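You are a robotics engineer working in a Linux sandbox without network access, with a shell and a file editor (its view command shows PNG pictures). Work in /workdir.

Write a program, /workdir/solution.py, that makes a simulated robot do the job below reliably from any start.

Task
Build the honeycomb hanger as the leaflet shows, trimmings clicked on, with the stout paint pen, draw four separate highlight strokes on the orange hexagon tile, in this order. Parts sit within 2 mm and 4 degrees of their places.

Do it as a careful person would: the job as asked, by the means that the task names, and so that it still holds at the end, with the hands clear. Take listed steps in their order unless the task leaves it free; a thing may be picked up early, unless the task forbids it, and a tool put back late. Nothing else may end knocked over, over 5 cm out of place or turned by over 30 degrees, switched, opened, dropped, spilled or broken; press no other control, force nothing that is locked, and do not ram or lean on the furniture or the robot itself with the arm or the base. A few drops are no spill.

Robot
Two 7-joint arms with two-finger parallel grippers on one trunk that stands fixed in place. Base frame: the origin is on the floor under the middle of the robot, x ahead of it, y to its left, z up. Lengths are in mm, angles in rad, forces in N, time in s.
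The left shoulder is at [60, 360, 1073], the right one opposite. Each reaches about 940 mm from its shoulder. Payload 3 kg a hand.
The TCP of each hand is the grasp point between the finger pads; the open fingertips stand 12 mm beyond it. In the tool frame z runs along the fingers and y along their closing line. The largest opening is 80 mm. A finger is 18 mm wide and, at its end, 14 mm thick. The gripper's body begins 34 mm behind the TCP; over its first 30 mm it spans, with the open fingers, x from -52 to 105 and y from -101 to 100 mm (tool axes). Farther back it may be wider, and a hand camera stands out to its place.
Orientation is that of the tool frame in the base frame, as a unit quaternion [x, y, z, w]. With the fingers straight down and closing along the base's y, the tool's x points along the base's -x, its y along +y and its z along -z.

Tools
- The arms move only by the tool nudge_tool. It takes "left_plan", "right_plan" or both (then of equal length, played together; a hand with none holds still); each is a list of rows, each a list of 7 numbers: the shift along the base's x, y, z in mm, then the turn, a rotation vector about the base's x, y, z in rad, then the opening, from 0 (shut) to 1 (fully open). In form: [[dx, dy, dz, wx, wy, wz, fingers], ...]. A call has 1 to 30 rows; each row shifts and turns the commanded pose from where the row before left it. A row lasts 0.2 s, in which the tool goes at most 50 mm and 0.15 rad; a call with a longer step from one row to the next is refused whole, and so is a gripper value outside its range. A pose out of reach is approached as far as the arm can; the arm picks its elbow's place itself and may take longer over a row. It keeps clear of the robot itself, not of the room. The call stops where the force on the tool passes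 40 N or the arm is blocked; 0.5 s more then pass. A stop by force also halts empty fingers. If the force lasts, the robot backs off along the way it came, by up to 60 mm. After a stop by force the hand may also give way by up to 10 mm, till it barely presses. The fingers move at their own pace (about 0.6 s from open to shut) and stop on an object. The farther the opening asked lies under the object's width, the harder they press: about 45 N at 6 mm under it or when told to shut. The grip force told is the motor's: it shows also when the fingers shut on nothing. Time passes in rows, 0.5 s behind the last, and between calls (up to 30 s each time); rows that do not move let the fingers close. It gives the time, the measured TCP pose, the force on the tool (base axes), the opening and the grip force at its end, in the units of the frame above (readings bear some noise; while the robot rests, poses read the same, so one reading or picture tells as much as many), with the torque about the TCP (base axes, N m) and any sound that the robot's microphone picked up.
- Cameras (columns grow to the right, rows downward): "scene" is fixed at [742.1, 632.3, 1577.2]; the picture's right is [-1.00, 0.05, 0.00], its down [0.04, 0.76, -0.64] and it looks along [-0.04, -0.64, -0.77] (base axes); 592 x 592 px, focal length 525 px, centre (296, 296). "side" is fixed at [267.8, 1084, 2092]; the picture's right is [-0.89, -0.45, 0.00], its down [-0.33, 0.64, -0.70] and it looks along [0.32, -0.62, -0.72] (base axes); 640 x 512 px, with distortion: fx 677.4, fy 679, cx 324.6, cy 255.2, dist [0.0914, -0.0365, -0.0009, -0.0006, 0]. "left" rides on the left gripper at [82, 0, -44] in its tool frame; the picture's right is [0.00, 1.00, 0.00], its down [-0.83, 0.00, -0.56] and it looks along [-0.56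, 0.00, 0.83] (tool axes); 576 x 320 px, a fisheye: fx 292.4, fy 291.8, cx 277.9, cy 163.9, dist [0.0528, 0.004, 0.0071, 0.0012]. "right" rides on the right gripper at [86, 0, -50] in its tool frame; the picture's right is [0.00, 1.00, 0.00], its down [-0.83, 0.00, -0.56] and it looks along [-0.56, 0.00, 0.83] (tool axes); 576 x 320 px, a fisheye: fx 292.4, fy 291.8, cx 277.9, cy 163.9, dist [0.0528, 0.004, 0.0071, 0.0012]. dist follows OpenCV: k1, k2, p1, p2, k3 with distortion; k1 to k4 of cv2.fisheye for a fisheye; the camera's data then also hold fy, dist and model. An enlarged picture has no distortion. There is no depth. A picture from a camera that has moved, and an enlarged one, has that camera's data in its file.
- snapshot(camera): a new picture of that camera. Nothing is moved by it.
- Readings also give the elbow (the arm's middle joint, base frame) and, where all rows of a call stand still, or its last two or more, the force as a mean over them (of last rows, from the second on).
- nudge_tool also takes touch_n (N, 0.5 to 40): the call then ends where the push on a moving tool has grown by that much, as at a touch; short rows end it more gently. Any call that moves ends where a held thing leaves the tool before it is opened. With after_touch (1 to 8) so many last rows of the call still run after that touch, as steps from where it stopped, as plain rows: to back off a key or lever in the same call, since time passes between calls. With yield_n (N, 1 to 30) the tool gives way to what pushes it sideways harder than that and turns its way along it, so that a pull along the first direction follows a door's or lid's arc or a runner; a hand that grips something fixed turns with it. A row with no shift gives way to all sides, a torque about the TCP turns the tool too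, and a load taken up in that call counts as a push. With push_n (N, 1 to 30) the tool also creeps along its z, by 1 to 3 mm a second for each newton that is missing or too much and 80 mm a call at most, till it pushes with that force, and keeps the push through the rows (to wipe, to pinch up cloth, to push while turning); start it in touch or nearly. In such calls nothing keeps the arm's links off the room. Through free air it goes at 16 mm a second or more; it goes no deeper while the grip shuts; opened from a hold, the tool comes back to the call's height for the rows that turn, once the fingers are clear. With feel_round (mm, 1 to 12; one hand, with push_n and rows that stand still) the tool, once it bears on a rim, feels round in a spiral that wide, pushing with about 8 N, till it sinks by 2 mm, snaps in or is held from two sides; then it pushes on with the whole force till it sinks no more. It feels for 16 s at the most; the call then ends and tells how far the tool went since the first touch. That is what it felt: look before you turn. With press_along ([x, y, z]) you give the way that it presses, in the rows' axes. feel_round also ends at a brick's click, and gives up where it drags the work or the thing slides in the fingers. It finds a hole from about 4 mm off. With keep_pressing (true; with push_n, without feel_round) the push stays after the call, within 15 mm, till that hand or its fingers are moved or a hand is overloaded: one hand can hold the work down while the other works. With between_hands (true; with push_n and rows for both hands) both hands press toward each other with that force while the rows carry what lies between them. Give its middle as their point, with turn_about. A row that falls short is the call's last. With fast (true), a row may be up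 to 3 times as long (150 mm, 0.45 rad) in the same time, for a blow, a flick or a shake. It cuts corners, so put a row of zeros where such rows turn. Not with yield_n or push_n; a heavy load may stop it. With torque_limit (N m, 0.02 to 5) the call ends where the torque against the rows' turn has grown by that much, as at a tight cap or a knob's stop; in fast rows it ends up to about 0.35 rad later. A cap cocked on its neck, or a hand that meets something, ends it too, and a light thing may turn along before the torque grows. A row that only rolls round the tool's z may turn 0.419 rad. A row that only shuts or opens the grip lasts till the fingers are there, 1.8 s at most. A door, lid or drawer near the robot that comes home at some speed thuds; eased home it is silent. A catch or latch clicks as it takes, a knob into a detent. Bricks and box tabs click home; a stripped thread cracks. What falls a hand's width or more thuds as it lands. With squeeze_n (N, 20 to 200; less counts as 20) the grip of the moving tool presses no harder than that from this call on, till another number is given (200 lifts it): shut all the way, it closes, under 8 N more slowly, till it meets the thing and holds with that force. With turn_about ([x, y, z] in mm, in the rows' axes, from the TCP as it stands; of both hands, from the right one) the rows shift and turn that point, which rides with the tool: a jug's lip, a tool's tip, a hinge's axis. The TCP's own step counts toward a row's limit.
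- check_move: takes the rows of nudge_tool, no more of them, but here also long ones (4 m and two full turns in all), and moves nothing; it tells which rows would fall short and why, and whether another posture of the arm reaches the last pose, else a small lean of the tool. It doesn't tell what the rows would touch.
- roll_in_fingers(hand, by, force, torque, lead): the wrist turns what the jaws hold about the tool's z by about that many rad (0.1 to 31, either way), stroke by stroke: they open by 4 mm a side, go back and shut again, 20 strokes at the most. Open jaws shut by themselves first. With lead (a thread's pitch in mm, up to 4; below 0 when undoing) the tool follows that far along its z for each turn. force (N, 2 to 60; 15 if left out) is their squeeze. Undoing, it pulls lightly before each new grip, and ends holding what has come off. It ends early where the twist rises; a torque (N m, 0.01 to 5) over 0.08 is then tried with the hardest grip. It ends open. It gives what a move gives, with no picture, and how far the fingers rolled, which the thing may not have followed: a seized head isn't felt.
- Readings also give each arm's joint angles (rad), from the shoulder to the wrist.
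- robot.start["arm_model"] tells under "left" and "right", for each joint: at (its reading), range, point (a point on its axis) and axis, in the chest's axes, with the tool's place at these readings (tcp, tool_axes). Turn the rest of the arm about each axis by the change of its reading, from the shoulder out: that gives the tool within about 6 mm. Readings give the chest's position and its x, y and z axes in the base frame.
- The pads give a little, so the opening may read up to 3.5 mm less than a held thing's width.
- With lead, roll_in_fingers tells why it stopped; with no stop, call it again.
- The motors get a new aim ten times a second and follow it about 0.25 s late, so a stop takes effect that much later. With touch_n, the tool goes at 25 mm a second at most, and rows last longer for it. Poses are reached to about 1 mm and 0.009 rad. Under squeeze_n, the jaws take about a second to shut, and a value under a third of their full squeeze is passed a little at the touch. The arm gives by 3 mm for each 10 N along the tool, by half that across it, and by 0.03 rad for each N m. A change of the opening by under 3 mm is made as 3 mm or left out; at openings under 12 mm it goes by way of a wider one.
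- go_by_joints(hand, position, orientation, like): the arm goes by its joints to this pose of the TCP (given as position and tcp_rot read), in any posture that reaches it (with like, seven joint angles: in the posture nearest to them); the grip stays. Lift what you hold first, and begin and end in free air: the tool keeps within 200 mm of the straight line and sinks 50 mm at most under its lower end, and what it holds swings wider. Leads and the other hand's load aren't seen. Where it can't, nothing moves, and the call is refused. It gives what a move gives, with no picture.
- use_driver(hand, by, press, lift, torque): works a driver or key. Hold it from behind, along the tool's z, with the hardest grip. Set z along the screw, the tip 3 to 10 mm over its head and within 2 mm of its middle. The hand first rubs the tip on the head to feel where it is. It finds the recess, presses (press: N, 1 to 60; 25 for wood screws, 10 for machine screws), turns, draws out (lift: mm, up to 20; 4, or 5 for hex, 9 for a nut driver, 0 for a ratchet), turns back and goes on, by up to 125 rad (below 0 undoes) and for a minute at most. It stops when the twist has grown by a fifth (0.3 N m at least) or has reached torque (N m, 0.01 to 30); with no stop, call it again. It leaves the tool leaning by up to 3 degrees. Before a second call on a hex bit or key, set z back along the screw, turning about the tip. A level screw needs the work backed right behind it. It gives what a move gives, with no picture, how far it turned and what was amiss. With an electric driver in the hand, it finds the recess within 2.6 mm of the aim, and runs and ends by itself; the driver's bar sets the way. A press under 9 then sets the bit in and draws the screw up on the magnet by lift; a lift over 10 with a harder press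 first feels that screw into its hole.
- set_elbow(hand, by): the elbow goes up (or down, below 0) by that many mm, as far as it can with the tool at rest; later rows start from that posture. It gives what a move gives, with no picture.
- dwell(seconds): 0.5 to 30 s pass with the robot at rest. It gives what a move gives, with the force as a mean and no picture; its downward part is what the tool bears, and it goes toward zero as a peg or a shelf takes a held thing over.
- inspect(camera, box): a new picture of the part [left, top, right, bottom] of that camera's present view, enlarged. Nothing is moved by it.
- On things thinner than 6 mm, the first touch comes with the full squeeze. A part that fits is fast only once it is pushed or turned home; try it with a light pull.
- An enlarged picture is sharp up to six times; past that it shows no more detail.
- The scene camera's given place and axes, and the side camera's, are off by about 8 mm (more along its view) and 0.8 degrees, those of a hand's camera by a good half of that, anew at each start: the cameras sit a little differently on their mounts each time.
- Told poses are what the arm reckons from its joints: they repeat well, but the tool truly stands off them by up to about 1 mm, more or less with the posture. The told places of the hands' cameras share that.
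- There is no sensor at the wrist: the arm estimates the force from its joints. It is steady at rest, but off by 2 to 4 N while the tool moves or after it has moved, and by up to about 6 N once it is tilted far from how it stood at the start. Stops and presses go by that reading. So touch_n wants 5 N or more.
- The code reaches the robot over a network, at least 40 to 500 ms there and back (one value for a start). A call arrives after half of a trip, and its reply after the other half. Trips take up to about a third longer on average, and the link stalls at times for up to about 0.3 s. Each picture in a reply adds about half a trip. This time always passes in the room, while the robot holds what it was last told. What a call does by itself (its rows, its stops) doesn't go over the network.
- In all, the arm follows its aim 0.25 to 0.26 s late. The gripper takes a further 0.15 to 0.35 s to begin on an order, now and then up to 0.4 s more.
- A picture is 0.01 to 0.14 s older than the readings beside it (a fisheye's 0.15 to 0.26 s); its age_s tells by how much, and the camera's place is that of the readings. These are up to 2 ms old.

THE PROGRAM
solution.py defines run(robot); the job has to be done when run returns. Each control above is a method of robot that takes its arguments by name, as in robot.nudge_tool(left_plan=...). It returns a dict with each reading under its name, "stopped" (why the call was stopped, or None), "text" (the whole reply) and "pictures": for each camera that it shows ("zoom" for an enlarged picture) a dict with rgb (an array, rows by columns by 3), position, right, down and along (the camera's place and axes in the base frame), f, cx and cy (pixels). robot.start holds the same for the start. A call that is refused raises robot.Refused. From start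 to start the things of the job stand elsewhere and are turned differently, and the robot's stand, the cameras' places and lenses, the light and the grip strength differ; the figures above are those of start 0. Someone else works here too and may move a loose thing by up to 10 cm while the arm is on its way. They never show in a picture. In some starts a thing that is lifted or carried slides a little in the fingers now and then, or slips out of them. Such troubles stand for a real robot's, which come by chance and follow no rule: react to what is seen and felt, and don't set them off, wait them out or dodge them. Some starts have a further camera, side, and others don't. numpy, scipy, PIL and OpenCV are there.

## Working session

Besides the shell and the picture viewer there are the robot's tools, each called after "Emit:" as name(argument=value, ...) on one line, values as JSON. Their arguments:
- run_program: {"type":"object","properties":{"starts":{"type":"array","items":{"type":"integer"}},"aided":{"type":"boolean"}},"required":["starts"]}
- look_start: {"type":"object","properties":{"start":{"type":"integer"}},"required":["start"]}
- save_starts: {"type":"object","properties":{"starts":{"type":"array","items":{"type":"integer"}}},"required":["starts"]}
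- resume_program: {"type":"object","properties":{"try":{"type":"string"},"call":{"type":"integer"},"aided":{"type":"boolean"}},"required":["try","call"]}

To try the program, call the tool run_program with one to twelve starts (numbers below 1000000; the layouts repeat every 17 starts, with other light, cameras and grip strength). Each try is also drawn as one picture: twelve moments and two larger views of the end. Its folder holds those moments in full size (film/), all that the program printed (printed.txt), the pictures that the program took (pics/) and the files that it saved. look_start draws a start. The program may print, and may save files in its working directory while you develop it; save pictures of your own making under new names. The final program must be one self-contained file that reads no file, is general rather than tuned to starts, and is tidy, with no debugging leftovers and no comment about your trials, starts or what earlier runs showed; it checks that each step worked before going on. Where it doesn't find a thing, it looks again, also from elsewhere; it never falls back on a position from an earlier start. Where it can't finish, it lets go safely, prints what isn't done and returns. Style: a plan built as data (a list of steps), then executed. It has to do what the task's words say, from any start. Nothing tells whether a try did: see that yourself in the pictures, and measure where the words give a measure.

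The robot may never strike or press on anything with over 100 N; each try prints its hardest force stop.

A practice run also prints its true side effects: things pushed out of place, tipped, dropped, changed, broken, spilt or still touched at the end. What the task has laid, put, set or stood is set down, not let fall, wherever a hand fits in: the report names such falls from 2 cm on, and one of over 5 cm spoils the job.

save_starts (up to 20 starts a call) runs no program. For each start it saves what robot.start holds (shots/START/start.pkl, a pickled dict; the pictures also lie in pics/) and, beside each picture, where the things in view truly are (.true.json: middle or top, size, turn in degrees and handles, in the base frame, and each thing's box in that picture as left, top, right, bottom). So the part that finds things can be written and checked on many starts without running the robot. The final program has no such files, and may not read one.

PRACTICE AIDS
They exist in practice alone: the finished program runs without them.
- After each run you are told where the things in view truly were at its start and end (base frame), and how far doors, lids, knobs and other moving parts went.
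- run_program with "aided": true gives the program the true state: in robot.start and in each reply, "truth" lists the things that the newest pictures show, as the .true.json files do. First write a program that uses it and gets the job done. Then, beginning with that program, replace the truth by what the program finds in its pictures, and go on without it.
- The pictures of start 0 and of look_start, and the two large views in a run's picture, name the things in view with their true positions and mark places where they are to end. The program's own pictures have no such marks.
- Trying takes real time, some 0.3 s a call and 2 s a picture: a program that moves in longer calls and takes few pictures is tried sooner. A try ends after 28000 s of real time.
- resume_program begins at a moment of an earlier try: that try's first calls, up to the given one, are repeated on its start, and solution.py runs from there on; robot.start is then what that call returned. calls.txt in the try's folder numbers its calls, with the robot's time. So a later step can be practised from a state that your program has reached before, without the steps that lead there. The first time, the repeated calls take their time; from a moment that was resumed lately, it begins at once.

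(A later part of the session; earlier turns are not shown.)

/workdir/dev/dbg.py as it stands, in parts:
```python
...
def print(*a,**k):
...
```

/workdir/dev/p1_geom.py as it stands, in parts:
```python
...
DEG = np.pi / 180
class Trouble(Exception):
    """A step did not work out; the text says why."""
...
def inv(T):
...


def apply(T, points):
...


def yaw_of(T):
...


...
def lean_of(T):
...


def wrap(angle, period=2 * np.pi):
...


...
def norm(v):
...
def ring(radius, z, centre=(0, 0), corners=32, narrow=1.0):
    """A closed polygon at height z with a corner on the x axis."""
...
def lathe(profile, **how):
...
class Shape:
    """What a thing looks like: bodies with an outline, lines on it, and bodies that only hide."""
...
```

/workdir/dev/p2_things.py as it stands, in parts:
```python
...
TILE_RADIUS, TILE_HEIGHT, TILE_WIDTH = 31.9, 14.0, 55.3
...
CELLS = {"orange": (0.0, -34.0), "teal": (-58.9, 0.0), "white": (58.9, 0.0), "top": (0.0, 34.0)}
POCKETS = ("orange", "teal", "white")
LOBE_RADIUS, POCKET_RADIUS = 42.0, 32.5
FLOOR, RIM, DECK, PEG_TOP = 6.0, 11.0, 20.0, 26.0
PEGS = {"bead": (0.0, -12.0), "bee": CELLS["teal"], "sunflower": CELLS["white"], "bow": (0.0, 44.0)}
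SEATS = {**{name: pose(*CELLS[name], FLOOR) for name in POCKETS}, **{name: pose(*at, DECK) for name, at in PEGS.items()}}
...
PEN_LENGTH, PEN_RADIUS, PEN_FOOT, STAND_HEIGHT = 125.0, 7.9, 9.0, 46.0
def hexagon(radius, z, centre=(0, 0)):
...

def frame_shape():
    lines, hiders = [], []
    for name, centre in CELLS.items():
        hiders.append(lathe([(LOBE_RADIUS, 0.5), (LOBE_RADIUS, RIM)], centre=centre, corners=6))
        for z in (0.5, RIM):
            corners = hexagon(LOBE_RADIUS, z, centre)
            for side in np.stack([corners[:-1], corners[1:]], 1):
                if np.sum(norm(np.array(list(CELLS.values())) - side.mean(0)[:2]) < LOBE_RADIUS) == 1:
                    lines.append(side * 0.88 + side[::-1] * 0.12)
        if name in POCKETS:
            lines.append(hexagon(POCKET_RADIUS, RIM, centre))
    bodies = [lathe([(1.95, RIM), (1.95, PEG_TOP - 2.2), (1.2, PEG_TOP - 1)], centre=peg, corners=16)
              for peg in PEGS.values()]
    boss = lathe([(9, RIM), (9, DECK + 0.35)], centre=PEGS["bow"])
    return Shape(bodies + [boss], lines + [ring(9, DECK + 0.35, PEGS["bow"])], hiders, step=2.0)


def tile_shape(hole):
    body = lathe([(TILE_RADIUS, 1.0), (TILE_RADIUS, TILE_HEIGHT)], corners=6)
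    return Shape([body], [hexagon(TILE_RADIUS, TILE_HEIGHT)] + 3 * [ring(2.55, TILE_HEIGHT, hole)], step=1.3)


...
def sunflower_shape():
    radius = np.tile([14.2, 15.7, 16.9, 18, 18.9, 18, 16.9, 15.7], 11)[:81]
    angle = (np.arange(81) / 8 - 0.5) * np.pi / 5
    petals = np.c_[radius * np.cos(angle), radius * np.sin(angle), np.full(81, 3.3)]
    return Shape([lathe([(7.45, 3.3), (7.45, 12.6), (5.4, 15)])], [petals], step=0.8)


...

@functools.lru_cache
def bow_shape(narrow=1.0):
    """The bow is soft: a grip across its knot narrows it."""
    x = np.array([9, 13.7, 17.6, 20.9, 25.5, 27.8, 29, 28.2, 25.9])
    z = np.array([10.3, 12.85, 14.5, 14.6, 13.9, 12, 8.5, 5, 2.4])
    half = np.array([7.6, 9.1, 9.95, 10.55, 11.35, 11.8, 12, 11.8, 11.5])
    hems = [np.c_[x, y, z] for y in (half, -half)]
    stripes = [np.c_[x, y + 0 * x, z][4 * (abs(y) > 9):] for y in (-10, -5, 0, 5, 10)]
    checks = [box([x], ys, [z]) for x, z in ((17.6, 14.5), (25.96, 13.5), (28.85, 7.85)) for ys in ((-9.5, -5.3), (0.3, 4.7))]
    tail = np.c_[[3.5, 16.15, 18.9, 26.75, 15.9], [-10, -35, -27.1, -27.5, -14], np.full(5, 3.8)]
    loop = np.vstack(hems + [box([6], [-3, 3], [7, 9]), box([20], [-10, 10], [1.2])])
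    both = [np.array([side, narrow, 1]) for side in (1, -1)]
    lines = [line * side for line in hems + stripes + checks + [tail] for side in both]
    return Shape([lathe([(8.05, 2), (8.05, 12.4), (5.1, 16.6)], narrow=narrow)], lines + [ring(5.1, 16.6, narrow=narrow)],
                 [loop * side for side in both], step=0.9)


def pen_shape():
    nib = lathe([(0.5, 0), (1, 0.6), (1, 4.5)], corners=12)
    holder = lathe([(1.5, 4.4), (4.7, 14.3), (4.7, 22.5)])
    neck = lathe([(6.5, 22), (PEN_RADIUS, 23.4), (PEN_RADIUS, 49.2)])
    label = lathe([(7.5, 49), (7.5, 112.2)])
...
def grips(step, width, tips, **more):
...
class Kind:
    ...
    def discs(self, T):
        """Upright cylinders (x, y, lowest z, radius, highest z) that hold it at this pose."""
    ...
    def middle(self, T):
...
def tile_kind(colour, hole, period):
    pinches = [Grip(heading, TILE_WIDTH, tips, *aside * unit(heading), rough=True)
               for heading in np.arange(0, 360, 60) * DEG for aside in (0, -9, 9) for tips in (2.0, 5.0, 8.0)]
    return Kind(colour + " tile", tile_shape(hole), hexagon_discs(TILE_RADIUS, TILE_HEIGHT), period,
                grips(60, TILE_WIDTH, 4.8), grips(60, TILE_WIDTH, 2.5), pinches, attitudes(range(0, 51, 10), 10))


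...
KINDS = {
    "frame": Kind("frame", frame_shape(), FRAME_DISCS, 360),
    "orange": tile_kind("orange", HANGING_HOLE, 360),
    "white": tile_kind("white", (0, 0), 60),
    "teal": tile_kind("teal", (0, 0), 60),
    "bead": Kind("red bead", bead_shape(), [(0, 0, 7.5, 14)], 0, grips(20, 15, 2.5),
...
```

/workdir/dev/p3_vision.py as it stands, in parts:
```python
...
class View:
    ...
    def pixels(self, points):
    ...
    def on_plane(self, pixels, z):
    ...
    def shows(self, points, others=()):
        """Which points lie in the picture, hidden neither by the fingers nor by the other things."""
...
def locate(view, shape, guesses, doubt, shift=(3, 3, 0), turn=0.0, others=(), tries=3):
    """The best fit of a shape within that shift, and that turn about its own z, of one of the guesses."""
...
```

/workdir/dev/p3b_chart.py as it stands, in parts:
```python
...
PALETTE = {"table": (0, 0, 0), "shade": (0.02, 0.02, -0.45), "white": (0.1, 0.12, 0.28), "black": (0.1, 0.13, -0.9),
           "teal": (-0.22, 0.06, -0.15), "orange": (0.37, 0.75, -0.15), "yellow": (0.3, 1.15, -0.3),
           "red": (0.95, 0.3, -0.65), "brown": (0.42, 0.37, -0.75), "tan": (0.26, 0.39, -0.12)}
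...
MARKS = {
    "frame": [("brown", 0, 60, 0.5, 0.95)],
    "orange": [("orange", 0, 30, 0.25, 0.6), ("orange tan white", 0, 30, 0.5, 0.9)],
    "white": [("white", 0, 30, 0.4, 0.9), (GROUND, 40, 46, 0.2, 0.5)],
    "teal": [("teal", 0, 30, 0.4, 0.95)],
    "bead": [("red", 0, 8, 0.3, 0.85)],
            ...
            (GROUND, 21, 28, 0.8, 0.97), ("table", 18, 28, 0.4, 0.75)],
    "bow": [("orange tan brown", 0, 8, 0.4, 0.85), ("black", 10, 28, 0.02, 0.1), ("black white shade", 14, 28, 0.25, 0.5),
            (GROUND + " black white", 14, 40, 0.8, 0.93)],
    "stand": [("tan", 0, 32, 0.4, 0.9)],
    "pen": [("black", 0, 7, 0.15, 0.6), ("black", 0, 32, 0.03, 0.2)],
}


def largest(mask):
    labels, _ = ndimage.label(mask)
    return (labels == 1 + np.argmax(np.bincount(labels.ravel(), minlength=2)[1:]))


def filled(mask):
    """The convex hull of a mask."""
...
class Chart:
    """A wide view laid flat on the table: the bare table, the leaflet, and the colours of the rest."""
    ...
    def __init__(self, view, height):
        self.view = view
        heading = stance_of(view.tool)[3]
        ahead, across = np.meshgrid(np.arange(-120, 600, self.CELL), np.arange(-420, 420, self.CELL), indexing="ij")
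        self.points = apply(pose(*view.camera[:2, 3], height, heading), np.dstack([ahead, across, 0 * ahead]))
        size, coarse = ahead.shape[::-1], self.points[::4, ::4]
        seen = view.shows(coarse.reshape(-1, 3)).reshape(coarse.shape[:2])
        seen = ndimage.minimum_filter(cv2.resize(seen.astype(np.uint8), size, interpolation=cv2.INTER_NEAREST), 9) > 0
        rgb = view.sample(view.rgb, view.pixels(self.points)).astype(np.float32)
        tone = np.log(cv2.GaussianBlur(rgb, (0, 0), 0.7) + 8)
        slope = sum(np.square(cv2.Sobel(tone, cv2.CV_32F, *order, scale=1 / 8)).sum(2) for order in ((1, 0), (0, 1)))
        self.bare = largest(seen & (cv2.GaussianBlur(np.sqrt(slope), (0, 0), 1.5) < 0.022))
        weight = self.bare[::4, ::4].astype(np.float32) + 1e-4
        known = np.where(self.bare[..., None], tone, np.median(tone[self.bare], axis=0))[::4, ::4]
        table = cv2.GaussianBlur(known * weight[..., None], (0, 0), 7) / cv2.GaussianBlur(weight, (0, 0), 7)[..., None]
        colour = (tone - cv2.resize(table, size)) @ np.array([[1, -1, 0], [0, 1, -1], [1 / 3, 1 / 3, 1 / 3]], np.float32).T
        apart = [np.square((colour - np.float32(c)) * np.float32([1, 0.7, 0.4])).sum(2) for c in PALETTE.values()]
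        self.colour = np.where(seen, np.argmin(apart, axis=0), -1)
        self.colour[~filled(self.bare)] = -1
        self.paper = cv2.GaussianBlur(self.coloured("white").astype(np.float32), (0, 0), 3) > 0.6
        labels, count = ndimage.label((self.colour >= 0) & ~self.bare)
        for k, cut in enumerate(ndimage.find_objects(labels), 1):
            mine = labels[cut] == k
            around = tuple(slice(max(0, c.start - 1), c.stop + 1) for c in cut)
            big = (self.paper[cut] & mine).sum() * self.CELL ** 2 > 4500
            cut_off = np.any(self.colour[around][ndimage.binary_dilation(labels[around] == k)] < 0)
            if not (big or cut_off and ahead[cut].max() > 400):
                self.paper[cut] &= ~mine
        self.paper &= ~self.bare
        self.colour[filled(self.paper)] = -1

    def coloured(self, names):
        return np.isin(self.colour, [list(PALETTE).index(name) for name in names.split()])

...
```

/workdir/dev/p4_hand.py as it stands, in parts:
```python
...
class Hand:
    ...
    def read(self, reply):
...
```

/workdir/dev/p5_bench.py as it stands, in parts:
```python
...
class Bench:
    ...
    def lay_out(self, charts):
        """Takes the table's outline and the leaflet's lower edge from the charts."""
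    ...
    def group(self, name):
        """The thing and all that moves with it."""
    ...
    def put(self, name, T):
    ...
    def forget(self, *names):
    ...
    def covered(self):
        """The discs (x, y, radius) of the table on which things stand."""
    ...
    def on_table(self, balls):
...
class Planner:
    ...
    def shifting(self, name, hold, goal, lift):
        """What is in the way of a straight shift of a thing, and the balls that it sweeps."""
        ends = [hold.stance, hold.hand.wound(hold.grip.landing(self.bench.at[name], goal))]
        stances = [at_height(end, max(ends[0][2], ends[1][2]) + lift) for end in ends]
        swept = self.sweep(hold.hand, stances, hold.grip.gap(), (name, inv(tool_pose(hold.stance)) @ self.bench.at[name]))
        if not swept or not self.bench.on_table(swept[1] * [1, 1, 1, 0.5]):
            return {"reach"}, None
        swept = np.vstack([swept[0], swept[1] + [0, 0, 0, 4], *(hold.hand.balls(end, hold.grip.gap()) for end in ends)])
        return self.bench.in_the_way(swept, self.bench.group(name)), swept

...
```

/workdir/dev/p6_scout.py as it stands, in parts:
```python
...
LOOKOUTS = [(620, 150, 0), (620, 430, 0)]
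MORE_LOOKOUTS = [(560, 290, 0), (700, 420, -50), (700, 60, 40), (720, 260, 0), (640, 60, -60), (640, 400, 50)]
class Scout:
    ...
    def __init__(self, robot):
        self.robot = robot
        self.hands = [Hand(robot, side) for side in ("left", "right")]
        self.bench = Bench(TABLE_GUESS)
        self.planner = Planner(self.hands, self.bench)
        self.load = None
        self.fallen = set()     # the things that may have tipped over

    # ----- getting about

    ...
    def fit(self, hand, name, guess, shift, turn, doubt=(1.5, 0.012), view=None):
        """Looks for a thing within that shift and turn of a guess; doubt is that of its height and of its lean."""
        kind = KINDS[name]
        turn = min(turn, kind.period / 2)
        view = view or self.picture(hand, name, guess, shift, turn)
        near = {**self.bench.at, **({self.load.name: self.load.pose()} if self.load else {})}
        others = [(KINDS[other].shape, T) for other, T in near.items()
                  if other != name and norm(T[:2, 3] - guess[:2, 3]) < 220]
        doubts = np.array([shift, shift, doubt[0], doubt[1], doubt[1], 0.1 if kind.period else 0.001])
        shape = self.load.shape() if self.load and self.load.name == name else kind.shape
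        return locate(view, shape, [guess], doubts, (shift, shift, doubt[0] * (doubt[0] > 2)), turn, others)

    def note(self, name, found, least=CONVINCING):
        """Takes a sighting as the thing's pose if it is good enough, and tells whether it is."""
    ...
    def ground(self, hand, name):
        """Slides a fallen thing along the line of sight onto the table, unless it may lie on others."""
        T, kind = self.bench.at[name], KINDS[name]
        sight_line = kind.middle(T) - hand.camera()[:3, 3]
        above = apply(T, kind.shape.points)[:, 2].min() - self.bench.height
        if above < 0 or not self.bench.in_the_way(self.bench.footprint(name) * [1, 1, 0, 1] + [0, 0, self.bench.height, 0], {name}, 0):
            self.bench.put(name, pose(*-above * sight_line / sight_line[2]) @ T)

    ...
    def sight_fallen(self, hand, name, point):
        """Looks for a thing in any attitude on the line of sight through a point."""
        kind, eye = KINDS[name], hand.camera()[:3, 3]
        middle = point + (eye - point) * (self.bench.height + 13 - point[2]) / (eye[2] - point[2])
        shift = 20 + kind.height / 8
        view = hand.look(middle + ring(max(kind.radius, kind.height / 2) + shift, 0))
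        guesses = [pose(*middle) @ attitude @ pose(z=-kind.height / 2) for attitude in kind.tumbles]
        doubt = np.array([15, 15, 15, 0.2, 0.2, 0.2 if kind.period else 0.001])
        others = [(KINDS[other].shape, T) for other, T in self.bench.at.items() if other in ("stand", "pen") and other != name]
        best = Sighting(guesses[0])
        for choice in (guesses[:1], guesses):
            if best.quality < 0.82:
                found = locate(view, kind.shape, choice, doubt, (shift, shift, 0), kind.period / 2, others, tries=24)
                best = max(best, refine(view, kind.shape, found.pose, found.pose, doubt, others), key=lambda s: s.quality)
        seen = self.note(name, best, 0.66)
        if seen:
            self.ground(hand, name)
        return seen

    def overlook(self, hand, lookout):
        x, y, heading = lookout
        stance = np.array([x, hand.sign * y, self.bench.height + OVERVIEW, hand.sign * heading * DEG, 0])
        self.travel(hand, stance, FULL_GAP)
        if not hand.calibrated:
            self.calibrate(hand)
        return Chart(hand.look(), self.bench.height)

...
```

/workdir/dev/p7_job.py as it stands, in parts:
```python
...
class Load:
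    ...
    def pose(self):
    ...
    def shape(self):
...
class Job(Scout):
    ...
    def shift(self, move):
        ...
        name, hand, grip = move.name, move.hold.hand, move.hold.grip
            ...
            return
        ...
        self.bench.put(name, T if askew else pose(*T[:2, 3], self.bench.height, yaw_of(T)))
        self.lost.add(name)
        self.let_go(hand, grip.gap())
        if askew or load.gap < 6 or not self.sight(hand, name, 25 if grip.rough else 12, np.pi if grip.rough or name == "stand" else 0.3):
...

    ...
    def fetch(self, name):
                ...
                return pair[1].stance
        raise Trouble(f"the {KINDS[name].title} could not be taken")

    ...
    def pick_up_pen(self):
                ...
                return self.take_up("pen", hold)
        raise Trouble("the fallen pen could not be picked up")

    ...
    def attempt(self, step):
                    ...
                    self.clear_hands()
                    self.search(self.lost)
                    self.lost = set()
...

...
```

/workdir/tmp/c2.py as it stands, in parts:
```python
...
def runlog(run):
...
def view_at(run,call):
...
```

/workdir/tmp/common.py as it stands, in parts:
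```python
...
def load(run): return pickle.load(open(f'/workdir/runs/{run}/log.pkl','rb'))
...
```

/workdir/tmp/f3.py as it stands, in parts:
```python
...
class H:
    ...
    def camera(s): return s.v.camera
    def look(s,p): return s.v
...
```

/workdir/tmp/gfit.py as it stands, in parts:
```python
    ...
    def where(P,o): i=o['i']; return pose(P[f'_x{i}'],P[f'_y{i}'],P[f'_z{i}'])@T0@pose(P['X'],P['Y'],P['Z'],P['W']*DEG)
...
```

```bash
cd /workdir && python3 - <<'EOF'
import re
def sub(f,a,b,n=1):
    s=open(f).read(); assert s.count(a)>=1,(f,a); assert n!=1 or s.count(a)==1,(f,a,s.count(a)); open(f,'w').write(s.replace(a,b))
sub('dev/p2_things.py',"grips(60, TILE_WIDTH, 4.8), grips","grips(60, TILE_WIDTH, 7.2), grips")
sub('dev/p2_things.py',"""    return Shape([lathe([(7.45, 3.3), (7.45, 12.6), (5.4, 15)])], [petals], step=0.8)""",
"""    underside = [petals * [1, 1, 0], ring(7.45, 0), ring(2.1, 0)]
    return Shape([lathe([(7.45, 3.3), (7.45, 12.6), (5.4, 15)])], [petals] + underside,
                 [lathe([(19.6, 0), (19.6, 3.1)], corners=16)], step=0.8)""")
sub('dev/p5_bench.py',"if not swept or not self.bench.on_table(swept[1] * [1, 1, 1, 0.5]):","if not swept:")

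f='dev/p3b_chart.py'
sub(f,'''    "bow": [("orange tan brown", 0, 8, 0.4, 0.85), ("black", 10, 28, 0.02, 0.1), ("black white shade", 14, 28, 0.25, 0.5),''',
'''    "bow": [("black", 10, 28, 0.02, 0.1), ("orange tan brown", 0, 8, 0.4, 0.85), ("black white shade", 14, 28, 0.25, 0.5),''')
sub(f,'''    "pen": [("black", 0, 7, 0.15, 0.6), ("black", 0, 32, 0.03, 0.2)],
}
''','''}
# All the colours of a thing, its most telling ones, and the least share of it that these cover from any side.
TINTS = {
    "frame": ("brown tan", "brown", 0.1),
    "orange": ("orange tan white yellow", "orange", 0.2),
    "white": ("white", "white", 0.2),
    "teal": ("teal", "teal", 0.2),
    "bead": ("red brown", "red", 0.2),
    "sunflower": ("yellow orange brown red", "yellow orange", 0.2),
    "bee": ("yellow orange tan black white", "yellow orange tan", 0.08),
    "bow": ("black white orange tan brown", "black", 0.02),
    "stand": ("tan brown", "tan", 0.2),
    "pen": ("black white", "black", 0.1),
}


def nearest_colours(tone):
    """The palette's entries for logarithms of red, green and blue against the table's."""
    colour = tone @ np.array([[1, -1, 0], [0, 1, -1], [1 / 3, 1 / 3, 1 / 3]], np.float32).T
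    return np.argmin([np.square((colour - np.float32(c)) * np.float32([1, 0.7, 0.4])).sum(-1) for c in PALETTE.values()], axis=0)


def among(colours, names):
    return np.isin(colours, [list(PALETTE).index(name) for name in names.split()])
''')
s=open(f).read()
a=s.index('        weight = self.bare[::4, ::4]'); b=s.index('        self.colour[~filled(self.bare)] = -1')
s=s[:a]+'''        self.table_tone = np.median(tone[self.bare], axis=0)
        weight = self.bare[::4, ::4].astype(np.float32) + 1e-4
        known = np.where(self.bare[..., None], tone, self.table_tone)[::4, ::4]
        table = cv2.GaussianBlur(known * weight[..., None], (0, 0), 7) / cv2.GaussianBlur(weight, (0, 0), 7)[..., None]
        self.colour = np.where(seen, nearest_colours(tone - cv2.resize(table, size)), -1)
'''+s[b:]
s=s.replace('self.coloured("white")','among(self.colour, "white")')
a=s.index('    def coloured(self')
s=s[:a]+'''    def share(self, mask, inner, outer):
        """For each cell, the share of the ring round it that the mask covers."""
        steps = np.arange(-int(outer / self.CELL), int(outer / self.CELL) + 1) * self.CELL
        radius = np.hypot(steps, steps[:, None])
        kernel = ((radius >= inner) & (radius <= outer)).astype(np.float32)
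        return cv2.filter2D(mask.astype(np.float32), -1, kernel / kernel.sum())

    def behind(self, discs):
        """The cells that upright cylinders (x, y, lowest z, radius, highest z) hide."""
        mask = np.zeros(self.colour.shape, np.uint8)
        for x, y, low, radius, high in discs:
            shadow = self.view.on_plane(self.view.pixels(lathe([(radius + 4, low), (radius + 4, high)], centre=(x, y))), self.origin[2, 3])
            cv2.fillConvexPoly(mask, cv2.convexHull((apply(inv(self.origin), shadow)[:, 1::-1] / self.CELL).astype(np.int32)), 1)
        return mask > 0

    def peak(self, score):
        best = np.unravel_index(cv2.GaussianBlur(score.astype(np.float32), (0, 0), 2).argmax(), score.shape)
        return self.points[best], score[best]

    def spot(self, name, covered):
        """Where a thing shows best, lying by itself outside the covered discs, and how well (1 at best)."""
        score = np.ones(self.colour.shape, np.float32)
        for x, y, radius in covered:
            score[norm(self.points[..., :2] - (x, y)) < radius] = 0
        for colours, inner, outer, least, usual in MARKS[name]:
            score *= np.clip((self.share(among(self.colour, colours), inner, outer) - least) / (usual - least), 0, 1)
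        return self.peak(score)

    def strays(self, name, riders, known, near):
        """The places, the likeliest first, that show colours of a thing which the known things don't account for."""
        odd = among(self.colour, " ".join(TINTS[part][0] for part in {name, *riders}))
        for other, T in known.items():
            odd &= ~(self.behind(KINDS[other].discs(T)) & among(self.colour, TINTS[other][0]))
        _, telling, least = TINTS[name]
        radius = max(KINDS[name].radius, KINDS[name].height / 4)
        score = self.share(odd, 0, radius) * np.clip(self.share(odd & among(self.colour, telling), 0, radius) / least, 0.2, 1)
        score /= 1 + (norm(self.points[..., :2] - near[:2]) / 200) ** 2
        for _ in range(3):
            point, best = self.peak(score)
            if best > 0.03:
                yield point
            score[norm(self.points[..., :2] - point[:2]) < radius + 12] = 0

    def bears_out(self, view, name, T):
        """Whether another view of the same camera shows a thing's colours at that pose."""
        mask = np.zeros(view.rgb.shape[:2], np.uint8)
        cv2.fillConvexPoly(mask, cv2.convexHull(view.pixels(apply(T, KINDS[name].shape.points)).astype(np.int32)), 1)
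        _, telling, least = TINTS[name]
        return np.sum(among(nearest_colours(np.log(view.rgb[mask > 0] + 8.0) - self.table_tone), telling)) > least * mask.sum()
'''
s=s.replace('''        ahead, across = np.meshgrid(np.arange(-120, 600, self.CELL), np.arange(-420, 420, self.CELL), indexing="ij")
        self.points = apply(pose(*view.camera[:2, 3], height, heading), np.dstack([ahead, across, 0 * ahead]))''',
'''        self.origin = pose(*view.camera[:2, 3], height, heading) @ pose(-120, -420)
        ahead, across = np.meshgrid(np.arange(0, 720, self.CELL), np.arange(0, 840, self.CELL), indexing="ij")
        self.points = apply(self.origin, np.dstack([ahead, across, 0 * ahead]))''').replace('ahead[cut].max() > 400','ahead[cut].max() > 520')
open(f,'w').write(s)
EOF
grep -h FALLEN runs/02[78]*/debug.txt | wc -l; python3 - <<'EOF'
import sys; sys.path.insert(0,'/workdir/tmp')
from c2 import *
L,T=runlog('028_start22')
for e in L:
    if 'overlook' in e['tag'] or 'point' in e: print(e['call'],e['tag'],e.get('name'),list(e.keys())[9:])
EOF
```

```text
73
4 calibrate<overlook<survey None ['call']
5 overlook<survey<attempt None ['call']
13 overlook<survey<attempt None ['call']
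16 calibrate<overlook<survey None ['call']
17 overlook<survey<attempt None ['call']
23 overlook<survey<attempt None ['call']
60 overlook<search<attempt None ['call']
61 sight_fallen<_logged_sf<pick_out_fallen orange ['call', 'name', 'point', 'pose', 'at', 'truth']
64 sight_fallen<_logged_sf<find_again orange ['call', 'name', 'point', 'pose', 'at', 'truth']
67 overlook<search<find_again None ['call']
68 sight_fallen<_logged_sf<pick_out_fallen orange ['call', 'name', 'point', 'pose', 'at', 'truth']
101 overlook<search<attempt None ['call']
102 sight_fallen<_logged_sf<pick_out_fallen white ['call', 'name', 'point', 'pose', 'at', 'truth']
114 sight_fallen<_logged_sf<find_again white ['call', 'name', 'point', 'pose', 'at', 'truth']
154 overlook<search<attempt None ['call']
155 sight_fallen<_logged_sf<pick_out_fallen teal ['call', 'name', 'point', 'pose', 'at', 'truth']
206 overlook<search<attempt None ['call']
207 sight_fallen<_logged_sf<pick_out_fallen bead ['call', 'name', 'point', 'pose', 'at', 'truth']
240 overlook<search<attempt None ['call']
241 sight_fallen<_logged_sf<pick_out_fallen sunflower ['call', 'name', 'point', 'pose', 'at', 'truth']
293 overlook<search<attempt None ['call']
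294 sight_fallen<_logged_sf<pick_out_fallen bee ['call', 'name', 'point', 'pose', 'at', 'truth']
295 sight_fallen<_logged_sf<pick_out_fallen bee ['call', 'name', 'point', 'pose', 'at', 'truth']
296 sight_fallen<_logged_sf<pick_out_fallen bee ['call', 'name', 'point', 'pose', 'at', 'truth']
299 overlook<search<attempt None ['call']
300 sight_fallen<_logged_sf<pick_out_fallen bee ['call', 'name', 'point', 'pose', 'at', 'truth']
301 sight_fallen<_logged_sf<pick_out_fallen bee ['call', 'name', 'point', 'pose', 'at', 'truth']
302 sight_fallen<_logged_sf<pick_out_fallen bee ['call', 'name', 'point', 'pose', 'at', 'truth']
305 overlook<search<attempt None ['call']
308 overlook<search<attempt None ['call']
309 sight_fallen<_logged_sf<pick_out_fallen bee ['call', 'name', 'point', 'pose', 'at', 'truth']
310 sight_fallen<_logged_sf<pick_out_fallen bee ['call', 'name', 'point', 'pose', 'at', 'truth']
313 overlook<search<attempt None ['call']
314 sight_fallen<_logged_sf<pick_out_fallen bee ['call', 'name', 'point', 'pose', 'at', 'truth']
315 sight_fallen<_logged_sf<pick_out_fallen bee ['call', 'name', 'point', 'pose', 'at', 'truth']
316 sight_fallen<_logged_sf<pick_out_fallen bee ['call', 'name', 'point', 'pose', 'at', 'truth']
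318 overlook<search<attempt None ['call']
319 sight_fallen<_logged_sf<pick_out_fallen bee ['call', 'name', 'point', 'pose', 'at', 'truth']
320 sight_fallen<_logged_sf<pick_out_fallen bee ['call', 'name', 'point', 'pose', 'at', 'truth']
321 sight_fallen<_logged_sf<pick_out_fallen bee ['call', 'name', 'point', 'pose', 'at', 'truth']
324 overlook<search<attempt None ['call']
325 sight_fallen<_logged_sf<pick_out_fallen bee ['call', 'name', 'point', 'pose', 'at', 'truth']
326 sight_fallen<_logged_sf<pick_out_fallen bee ['call', 'name', 'point', 'pose', 'at', 'truth']
327 sight_fallen<_logged_sf<pick_out_fallen bee ['call', 'name', 'point', 'pose', 'at', 'truth']
331 sight_fallen<_logged_sf<find_again bee ['call', 'name', 'point', 'pose', 'at', 'truth']
334 overlook<search<find_again None ['call']
335 sight_fallen<_logged_sf<pick_out_fallen bee ['call', 'name', 'point', 'pose', 'at', 'truth']
336 sight_fallen<_logged_sf<pick_out_fallen bee ['call', 'name', 'point', 'pose', 'at', 'truth']
337 sight_fallen<_logged_sf<pick_out_fallen bee ['call', 'name', 'point', 'pose', 'at', 'truth']
340 overlook<search<find_again None ['call']
341 sight_fallen<_logged_sf<pick_out_fallen bee ['call', 'name', 'point', 'pose', 'at', 'truth']
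342 sight_fallen<_logged_sf<pick_out_fallen bee ['call', 'name', 'point', 'pose', 'at', 'truth']
343 sight_fallen<_logged_sf<pick_out_fallen bee ['call', 'name', 'point', 'pose', 'at', 'truth']
346 overlook<search<find_again None ['call']
349 overlook<search<find_again None ['call']
350 sight_fallen<_logged_sf<pick_out_fallen bee ['call', 'name', 'point', 'pose', 'at', 'truth']
351 sight_fallen<_logged_sf<pick_out_fallen bee ['call', 'name', 'point', 'pose', 'at', 'truth']
352 sight_fallen<_logged_sf<pick_out_fallen bee ['call', 'name', 'point', 'pose', 'at', 'truth']
355 overlook<search<find_again None ['call']
356 sight_fallen<_logged_sf<pick_out_fallen bee ['call', 'name', 'point', 'pose', 'at', 'truth']
```

```bash
cd /workdir && cat > tmp/s1.py <<'EOF'
from c2 import *
import time
for run in ['027_start42','028_start17','028_start22','028_start26','028_start33']:
    L,T=runlog(run); last={}; n=0
    for i,e in enumerate(L):
        if e['tag'].startswith('overlook'):
            last[e['hand']]=e['call']
            if i+1<len(L) and 'point' in L[i+1] and L[i+1]['truth'] and e['call']<345:
                f=L[i+1]; name=f['name']; v,_=view_at(run,e['call']); c=Chart(v,740); tr=np.array(f['truth']['centre'])
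                t=time.time(); ps=list(c.strays(name,(),{k:x for k,x in f['at'].items() if k!=name},tr+[30,30,0]))
                sh=v.on_plane(v.pixels(tr),740)
                print(run,e['call'],name,'tilt',f['truth'].get('tilt'),'vis',v.shows(tr[None])[0],[int(norm(p-sh)) for p in ps],'%.1fs'%(time.time()-t))
        if 'point' in e and e['pose'] is not None and e['call']<420:
            v,_=view_at(run,e['call']); c=Chart(view_at(run,last[e['hand']])[0],740); name=e['name']
            mask = np.zeros(v.rgb.shape[:2], np.uint8)
            cv2.fillConvexPoly(mask, cv2.convexHull(v.pixels(apply(e['pose'], KINDS[name].shape.points)).astype(np.int32)), 1)
            col=nearest_colours(np.log(v.rgb[mask > 0] + 8.0) - c.table_tone)
            print('     fit',e['call'],e['tag'].split('<')[-1],name,'lean %d'%(lean_of(e['pose'])/DEG),'miss',e['truth'] and int(norm(KINDS[name].middle(e['pose'])-e['truth']['centre'])),c.bears_out(v,name,e['pose']),{k:round(float((col==j).mean()),2) for j,k in enumerate(PALETTE) if (col==j).mean()>.02})
EOF
cd tmp && python3 s1.py
```

```text
027_start42 60 orange tilt 0 vis True [3, 42, 45] 0.1s
     fit 61 pick_out_fallen orange lean 0 miss 1 True {'white': 0.16, 'orange': 0.77, 'tan': 0.05}
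027_start42 93 white tilt 0 vis True [4, 50, 48] 0.1s
     fit 94 pick_out_fallen white lean 0 miss 2 True {'table': 0.04, 'white': 0.96}
027_start42 128 teal tilt 28 vis True [2, 45, 46] 0.1s
     fit 129 pick_out_fallen teal lean 27 miss 1 True {'teal': 0.99}
027_start42 144 teal tilt 0 vis True [2, 43, 48] 0.1s
     fit 145 pick_out_fallen teal lean 0 miss 0 True {'teal': 0.98}
027_start42 178 bead tilt 0 vis True [2] 0.1s
     fit 179 pick_out_fallen bead lean 0 miss 1 True {'red': 0.9, 'brown': 0.07}
027_start42 212 sunflower tilt 0 vis True [1] 0.1s
     fit 213 pick_out_fallen sunflower lean 0 miss 1 True {'table': 0.19, 'orange': 0.03, 'yellow': 0.55, 'brown': 0.17, 'tan': 0.03}
027_start42 254 bee tilt 0 vis True [4, 53, 460] 0.1s
     fit 255 pick_out_fallen bee lean 0 miss 1 True {'shade': 0.06, 'white': 0.32, 'black': 0.26, 'orange': 0.06, 'yellow': 0.18, 'brown': 0.03, 'tan': 0.08}
027_start42 296 bee tilt 0 vis True [5, 439, 385] 0.1s
     fit 297 pick_out_fallen bee lean 0 miss 3 True {'shade': 0.05, 'white': 0.31, 'black': 0.25, 'teal': 0.02, 'orange': 0.08, 'yellow': 0.21, 'brown': 0.03, 'tan': 0.04}
     fit 308 find_again bee lean 0 miss 1 True {'table': 0.07, 'shade': 0.04, 'white': 0.27, 'black': 0.34, 'orange': 0.03, 'yellow': 0.19, 'brown': 0.04, 'tan': 0.02}
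     fit 350 pick_out_fallen bow lean 0 miss 11 True {'table': 0.15, 'shade': 0.36, 'white': 0.11, 'black': 0.29, 'orange': 0.06, 'brown': 0.03}
     fit 386 pick_out_fallen pen lean 88 miss 1 True {'table': 0.04, 'shade': 0.09, 'white': 0.38, 'black': 0.48}
     fit 405 pick_out_fallen pen lean 88 miss 1 True {'table': 0.09, 'shade': 0.12, 'white': 0.47, 'black': 0.32}
028_start17 49 orange tilt 0 vis True [2, 43, 47] 0.1s
     fit 50 pick_out_fallen orange lean 0 miss 1 True {'white': 0.16, 'orange': 0.77, 'brown': 0.02, 'tan': 0.05}
028_start17 94 white tilt 0 vis True [2, 47, 42] 0.1s
     fit 95 pick_out_fallen white lean 0 miss 1 True {'table': 0.03, 'white': 0.96}
028_start17 127 teal tilt 0 vis True [4, 49, 41] 0.1s
     fit 128 pick_out_fallen teal lean 0 miss 3 True {'teal': 0.99}
028_start17 180 bead tilt 0 vis True [1] 0.1s
     fit 181 pick_out_fallen bead lean 0 miss 1 True {'red': 0.9, 'brown': 0.07}
028_start17 221 sunflower tilt 180 vis True [5] 0.1s
     fit 222 pick_out_fallen sunflower lean 176 miss 4 True {'table': 0.1, 'shade': 0.13, 'orange': 0.03, 'yellow': 0.58, 'brown': 0.13, 'tan': 0.03}
028_start22 60 orange tilt 0 vis True [3, 42, 47] 0.1s
     fit 61 pick_out_fallen orange lean 0 miss 1 True {'white': 0.16, 'orange': 0.77, 'tan': 0.04}
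028_start22 67 orange tilt 0 vis True [4, 41, 50] 0.1s
     fit 68 pick_out_fallen orange lean 0 miss 2 True {'white': 0.15, 'orange': 0.74, 'yellow': 0.05, 'tan': 0.04}
028_start22 101 white tilt 0 vis True [5, 50, 41] 0.1s
     fit 102 pick_out_fallen white lean 0 miss 2 True {'white': 0.92, 'tan': 0.03}
     fit 114 find_again white lean 0 miss 1 True {'table': 0.31, 'shade': 0.06, 'white': 0.63}
028_start22 154 teal tilt 0 vis True [2, 44, 47] 0.1s
     fit 155 pick_out_fallen teal lean 0 miss 1 True {'teal': 0.98}
028_start22 206 bead tilt 0 vis True [1] 0.1s
     fit 207 pick_out_fallen bead lean 0 miss 1 True {'red': 0.91, 'brown': 0.06}
028_start22 240 sunflower tilt 0 vis True [1] 0.1s
     fit 241 pick_out_fallen sunflower lean 0 miss 2 True {'table': 0.13, 'shade': 0.07, 'orange': 0.03, 'yellow': 0.56, 'brown': 0.18, 'tan': 0.03}
028_start22 293 bee tilt 90 vis True [2, 385, 70] 0.1s
028_start22 299 bee tilt 90 vis True [1] 0.1s
028_start22 308 bee tilt 90 vis False [] 0.1s
028_start22 313 bee tilt 90 vis True [3, 387, 379] 0.1s
028_start22 318 bee tilt 90 vis True [3, 88] 0.1s
028_start22 324 bee tilt 90 vis False [] 0.1s
     fit 327 pick_out_fallen bee lean 148 miss 67 False {'table': 0.1, 'shade': 0.09, 'black': 0.03, 'brown': 0.77}
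028_start22 334 bee tilt 90 vis True [3, 384, 74] 0.1s
028_start22 340 bee tilt 90 vis True [3] 0.1s
     fit 356 pick_out_fallen bee lean 157 miss 145 True {'shade': 0.02, 'white': 0.86, 'yellow': 0.07, 'tan': 0.02}
028_start26 58 orange tilt 0 vis True [1, 45, 43] 0.1s
     fit 59 pick_out_fallen orange lean 0 miss 1 True {'white': 0.16, 'orange': 0.77, 'tan': 0.04}
028_start26 92 white tilt 20 vis True [5, 41, 51] 0.1s
     fit 93 pick_out_fallen white lean 20 miss 2 True {'white': 0.96, 'black': 0.02}
     fit 104 find_again white lean 0 miss 0 True {'table': 0.07, 'shade': 0.08, 'white': 0.8, 'black': 0.04}
028_start26 149 teal tilt 0 vis True [2, 48, 43] 0.1s
     fit 150 pick_out_fallen teal lean 0 miss 0 True {'teal': 0.99}
028_start26 189 bead tilt 0 vis True [1] 0.1s
     fit 190 pick_out_fallen bead lean 0 miss 1 True {'red': 0.92, 'brown': 0.06}
028_start26 226 sunflower tilt 0 vis True [1] 0.1s
     fit 227 pick_out_fallen sunflower lean 0 miss 2 True {'table': 0.18, 'shade': 0.02, 'orange': 0.03, 'yellow': 0.56, 'brown': 0.17, 'tan': 0.03}
028_start26 261 bee tilt 0 vis True [1] 0.1s
     fit 262 pick_out_fallen bee lean 0 miss 1 True {'shade': 0.07, 'white': 0.34, 'black': 0.27, 'orange': 0.05, 'yellow': 0.19, 'brown': 0.02, 'tan': 0.04}
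028_start26 325 bow tilt 0 vis True [13, 201, 128] 0.1s
     fit 326 pick_out_fallen bow lean 0 miss 11 True {'table': 0.25, 'shade': 0.22, 'white': 0.16, 'black': 0.27, 'orange': 0.07}
     fit 382 pick_out_fallen pen lean 90 miss 0 True {'table': 0.03, 'shade': 0.07, 'white': 0.49, 'black': 0.36, 'tan': 0.04}
028_start33 49 orange tilt 0 vis True [1, 45, 44] 0.1s
     fit 50 pick_out_fallen orange lean 0 miss 1 True {'white': 0.15, 'orange': 0.75, 'yellow': 0.03, 'tan': 0.04}
028_start33 90 white tilt 0 vis True [0, 45, 45] 0.1s
     fit 91 pick_out_fallen white lean 0 miss 1 True {'table': 0.04, 'white': 0.95}
028_start33 130 teal tilt 0 vis True [2, 47, 43] 0.1s
     fit 131 pick_out_fallen teal lean 0 miss 1 True {'teal': 0.98}
028_start33 164 bead tilt 0 vis True [1, 428] 0.1s
     fit 165 pick_out_fallen bead lean 0 miss 2 True {'red': 0.91, 'brown': 0.06}
028_start33 206 sunflower tilt 0 vis True [5] 0.1s
     fit 207 pick_out_fallen sunflower lean 0 miss 2 True {'table': 0.16, 'shade': 0.04, 'orange': 0.03, 'yellow': 0.52, 'brown': 0.21, 'tan': 0.03}
     fit 214 find_again sunflower lean 33 miss 97 False {'shade': 0.21, 'black': 0.62, 'brown': 0.17}
     fit 218 find_again sunflower lean 67 miss 116 False {'shade': 0.1, 'black': 0.31, 'brown': 0.59}
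```

```bash
cd /workdir && cat > tmp/ed.py <<'EOF'
def sub(f,a,b,n=1):
    f='/workdir/dev/'+f; s=open(f).read(); assert s.count(a)>=1,(f,a); assert n!=1 or s.count(a)==1,(f,a,s.count(a)); open(f,'w').write(s.replace(a,b))
def span(f,a,b,new):
    f='/workdir/dev/'+f; s=open(f).read(); i=s.index(a); j=s.index(b,i) if b else len(s); open(f,'w').write(s[:i]+new+s[j:])
EOF
cd tmp && python3 - <<'EOF'
from ed import *
sub('p3b_chart.py','"yellow orange tan", 0.08)','"yellow orange tan", 0.12)')
sub('p3b_chart.py','"black", 0.02),\n    "stand"','"black", 0.08),\n    "stand"')
span('p3b_chart.py','\n    def bears_out',None,'')
sub('p3b_chart.py','''def largest(mask):''','''def tinted(view, table_tone, name, T):
    """Whether a view shows a thing's telling colours where it would be at that pose."""
    mask = np.zeros(view.rgb.shape[:2], np.uint8)
    cv2.fillConvexPoly(mask, cv2.convexHull(view.pixels(apply(T, KINDS[name].shape.points)).astype(np.int32)), 1)
    _, telling, least = TINTS[name]
    return np.sum(among(nearest_colours(np.log(view.rgb[mask > 0] + 8.0) - table_tone), telling)) > least * mask.sum()


def largest(mask):''')
f='p6_scout.py'
sub(f,'''        self.fallen = set()     # the things that may have tipped over
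''','''        self.fallen = set()     # the things that may have tipped over
        self.table_tones = {}   # for each hand, the table's colour in its camera
''')
sub(f,'''            self.bench.put(name, pose(*-above * sight_line / sight_line[2]) @ T)''',
'''            aside = above * sight_line[:2] / max(-sight_line[2], 0.8 * norm(sight_line[:2]))
            self.bench.put(name, pose(*aside, -above) @ T)''')
sub(f,'''        seen = self.note(name, best, 0.66)
        if seen:
''','''        seen = tinted(view, self.table_tones[hand], name, best.pose) and self.note(name, best, 0.66)
        if seen:
            self.fallen.add(name)
''')
span(f,'        return Chart(hand.look()',None,'''        chart = Chart(hand.look(), self.bench.height)
        self.table_tones[hand] = chart.table_tone
        return chart

    def sight_upright(self, hand, name, point):
        """Looks for a thing that stands near a point, turned any way, and with the stand for the pen in it."""
        if not self.sight(hand, name, 12 + 0.3 * KINDS[name].radius, np.pi, pose(*point)):
            return False
        if name == "stand" and "pen" not in {*self.bench.at, *self.fallen} and not self.load:
            if not self.sight(hand, "pen", 8, 0, self.bench.at[name] @ pose(z=PEN_FOOT)):
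                self.bench.forget(name)
        return name in self.bench.at

    def pick_out(self, hand, chart, names):
        """Notes those of the named things that the chart shows by themselves and a closer look bears out."""
        for name in [name for name in MARKS if name in names]:
            point, score = chart.spot(name, self.bench.covered())
            if score > 0.4 and chart.view.shows(point + ring(0.7 * KINDS[name].radius, 0)).all():
                self.sight_upright(hand, name, point)

    def pick_out_stray(self, hand, chart, name, near):
        """Tries the places that show the colours of a thing which may have fallen or lie close to others."""
        sight = self.sight_fallen if KINDS[name].tumbles else self.sight_upright
        for point in chart.strays(name, self.bench.mounted if name == "frame" else (), self.bench.at, near):
            if sight(hand, name, point):
                return

    def survey(self):
        charts = []
        for hand, lookout in itertools.product(self.hands, LOOKOUTS):
            charts.append(self.overlook(hand, lookout))
            self.pick_out(hand, charts[-1], set(KINDS) - set(self.bench.at))
        self.bench.lay_out(charts)
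        self.search(set(KINDS) - {"pen"} - set(self.bench.at))

    def search(self, names, skip=0):
        """Looks from one place after another, the nearest first but for so many, till the named things are found."""
        last = {name: KINDS[name].middle(self.bench.at[name]) for name in names if name in self.bench.at}
        self.bench.forget(*(rider for name in names for rider in self.bench.group(name)))
        places = [(hand, lookout) for hand in ([self.load.hand] if self.load else self.hands) for lookout in LOOKOUTS + MORE_LOOKOUTS]
        places.sort(key=lambda p: 250 * (p[1] in MORE_LOOKOUTS)
                    + min((abs(at[1] - p[0].sign * p[1][1]) for at in last.values()), default=0))
        for hand, lookout in places[skip:] + places[:skip]:
            if set(names) <= set(self.bench.at):
                break
            chart = self.overlook(hand, lookout)
            self.pick_out(hand, chart, set(names) - set(self.bench.at) - self.fallen)
            for name in sorted(set(names) - set(self.bench.at)):
                self.pick_out_stray(hand, chart, name, last.get(name, hand.tool[:3, 3]))
        missing = set(names) - set(self.bench.at)
        if missing:
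            raise Trouble("not found: " + ", ".join(KINDS[name].title for name in sorted(missing)))
''')
f='p7_job.py'
sub(f,'''        raise Trouble(f"the {KINDS[name].title} could not be taken")''','''        self.lost.add(name)
        raise Trouble(f"the {KINDS[name].title} could not be taken")''')
sub(f,'''        raise Trouble("the fallen pen could not be picked up")''','''        self.lost.add("pen")
        raise Trouble("the fallen pen could not be picked up")''')
sub(f,"self.search(self.lost)","self.search(self.lost, skip=tried - 1)")
EOF
cat > s2.py <<'EOF'
from c2 import *
import time
L,T=runlog('026_start38'); ims=[]
at=[e['at'] for e in L if 'at' in e and 'frame' in e['at']][-1]; F=at['frame']; print(F[:3,3],yaw_of(F)/DEG)
for e in [e for e in L if e['tag'].startswith('overlook<search')][:8]:
    v,_=view_at('026_start38',e['call']); c=Chart(v,740)
    ps=list(c.strays('frame',set(SEATS),{'stand':at['stand']},F[:3,3]+[60,60,0])); print(e['call'],v.shows(F[None,:3,3]),[(p-F[:3,3])[:2].round() for p in ps], c.spot('frame',[]))
    if ps:
        s=12+.3*KINDS['frame'].radius; t=time.time()
        f=locate(v,KINDS['frame'].shape,[pose(*ps[0])],np.array([s,s,1.5,.012,.012,.1]),(s,s,0),np.pi); print('   ',f.quality,f.pose[:3,3]-F[:3,3],wrap(yaw_of(f.pose)-yaw_of(F))/DEG,time.time()-t)
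EOF
python3 s2.py
```

```text
[652.34  61.22 740.9 ] -13.853165310688365
281 [ True] [array([16., 35.]), array([ 31., -91.]), array([-87., -40.])] (array([ 407.44, -565.51,  740.  ]), np.float32(0.0))
    0.4946236559139785 [5.73 3.31 0.48] -0.006159397208382773 0.48580384254455566
284 [ True] [array([15., 31.]), array([-70., -62.]), array([ 56., -89.])] (array([ 415.16, -268.6 ,  740.  ]), np.float32(0.0))
    0.4594594594594595 [ 1.04 -1.29  1.41] 0.7394475034771053 0.40329837799072266
287 [False] [] (array([ 408.66, -844.33,  740.  ]), np.float32(0.0))
290 [False] [] (array([414.56,  10.9 , 740.  ]), np.float32(0.0))
293 [ True] [array([37., 25.]), array([  9., -99.]), array([-89.,  48.])] (array([ 269.74, -241.2 ,  740.  ]), np.float32(0.0))
    0.6206896551724138 [ 2.83 -1.98  1.98] -0.4125316022390037 0.5355319976806641
295 [ True] [array([15., 37.]), array([ 21., -90.]), array([-93., -30.])] (array([ 892.57, -452.29,  740.  ]), np.float32(0.0))
    0.48677248677248675 [0.18 2.16 1.11] -0.19754414226630898 0.42849063873291016
297 [ True] [array([34., 25.]), array([  49., -101.]), array([-69., -50.])] (array([ 507.87, -676.11,  740.  ]), np.float32(0.0))
    0.5170603674540682 [-2.39  0.47 -0.16] -0.07157044354895531 0.3624694347381592
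299 [ True] [array([30., 59.]), array([ 34., -70.]), array([-79.,  -9.])] (array([ 348.27, -704.45,  740.  ]), np.float32(0.0))
    0.5669291338582677 [-16.88  29.83   0.91] 119.3962936212424 0.4105968475341797
```

```bash
cd /workdir/tmp && python3 - <<'EOF'
from ed import *
f='p2_things.py'
span(f,'def frame_shape():','def tile_shape','''@functools.lru_cache
def frame_shape(mounted=frozenset()):
    lines, hiders = [ring(9, DECK + 0.35, PEGS["bow"])], []
    bodies = [lathe([(1.95, RIM), (1.95, PEG_TOP - 2.2), (1.2, PEG_TOP - 1)], centre=peg, corners=16)
              for name, peg in PEGS.items() if name not in mounted]
    bodies.append(lathe([(9, RIM), (9, DECK + 0.35)], centre=PEGS["bow"]))
    for name, centre in CELLS.items():
        hiders.append(lathe([(LOBE_RADIUS, 0.5), (LOBE_RADIUS, RIM)], centre=centre, corners=6))
        for z in (0.5, RIM):
            corners = hexagon(LOBE_RADIUS, z, centre)
            for side in np.stack([corners[:-1], corners[1:]], 1):
                if np.sum(norm(np.array(list(CELLS.values())) - side.mean(0)[:2]) < LOBE_RADIUS) == 1:
                    lines.append(side * 0.88 + side[::-1] * 0.12)
        if name in mounted:
            bodies.append(lathe([(TILE_RADIUS, RIM + 0.3), (TILE_RADIUS, DECK)], centre=centre, corners=6))
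        elif name in POCKETS:
            lines.append(hexagon(POCKET_RADIUS, RIM, centre))
    return Shape(bodies, lines, hiders, step=2.0)


''')
sub('p6_scout.py','''        shape = self.load.shape() if self.load and self.load.name == name else kind.shape
''','''        shape = self.load.shape() if self.load and self.load.name == name else kind.shape
        if name == "frame" and name not in self.bench.at:
            shape = frame_shape(frozenset(self.bench.mounted))
''')
sub('p6_scout.py','12 + 0.3 * KINDS[name].radius, np.pi','12 + (0.3 + 0.15 * bool(self.bench.mounted)) * KINDS[name].radius, np.pi')
EOF
sed -i "s/s=12+.3\*/s=12+.45*/; s/KINDS\['frame'\].shape/frame_shape(frozenset(SEATS))/" s2.py; python3 s2.py
```

```text
[652.34  61.22 740.9 ] -13.853165310688365
281 [ True] [array([16., 35.]), array([ 31., -91.]), array([-87., -40.])] (array([ 407.44, -565.51,  740.  ]), np.float32(0.0))
    0.6590257879656161 [ 2.04 -0.56  0.12] 0.31463039535306697 0.3379511833190918
284 [ True] [array([15., 31.]), array([-70., -62.]), array([ 56., -89.])] (array([ 415.16, -268.6 ,  740.  ]), np.float32(0.0))
    0.7187948350071736 [-0.08 -0.57  0.24] 0.24014086827570766 0.34589242935180664
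287 [False] [] (array([ 408.66, -844.33,  740.  ]), np.float32(0.0))
290 [False] [] (array([414.56,  10.9 , 740.  ]), np.float32(0.0))
293 [ True] [array([37., 25.]), array([  9., -99.]), array([-89.,  48.])] (array([ 269.74, -241.2 ,  740.  ]), np.float32(0.0))
    0.7532751091703057 [ 2.12 -2.23  0.08] 0.010594673976108498 0.3360133171081543
295 [ True] [array([15., 37.]), array([ 21., -90.]), array([-93., -30.])] (array([ 892.57, -452.29,  740.  ]), np.float32(0.0))
    0.6834733893557423 [0.47 1.94 1.03] 0.13951795357844965 0.30117011070251465
297 [ True] [array([34., 25.]), array([  49., -101.]), array([-69., -50.])] (array([ 507.87, -676.11,  740.  ]), np.float32(0.0))
    0.6538461538461539 [ 1.94 -0.6   0.13] 0.31948889598053953 0.25792360305786133
299 [ True] [array([30., 59.]), array([ 34., -70.]), array([-79.,  -9.])] (array([ 348.27, -704.45,  740.  ]), np.float32(0.0))
    0.762906309751434 [ 2.63  0.05 -0.06] 0.16125556662700272 0.27368783950805664
```

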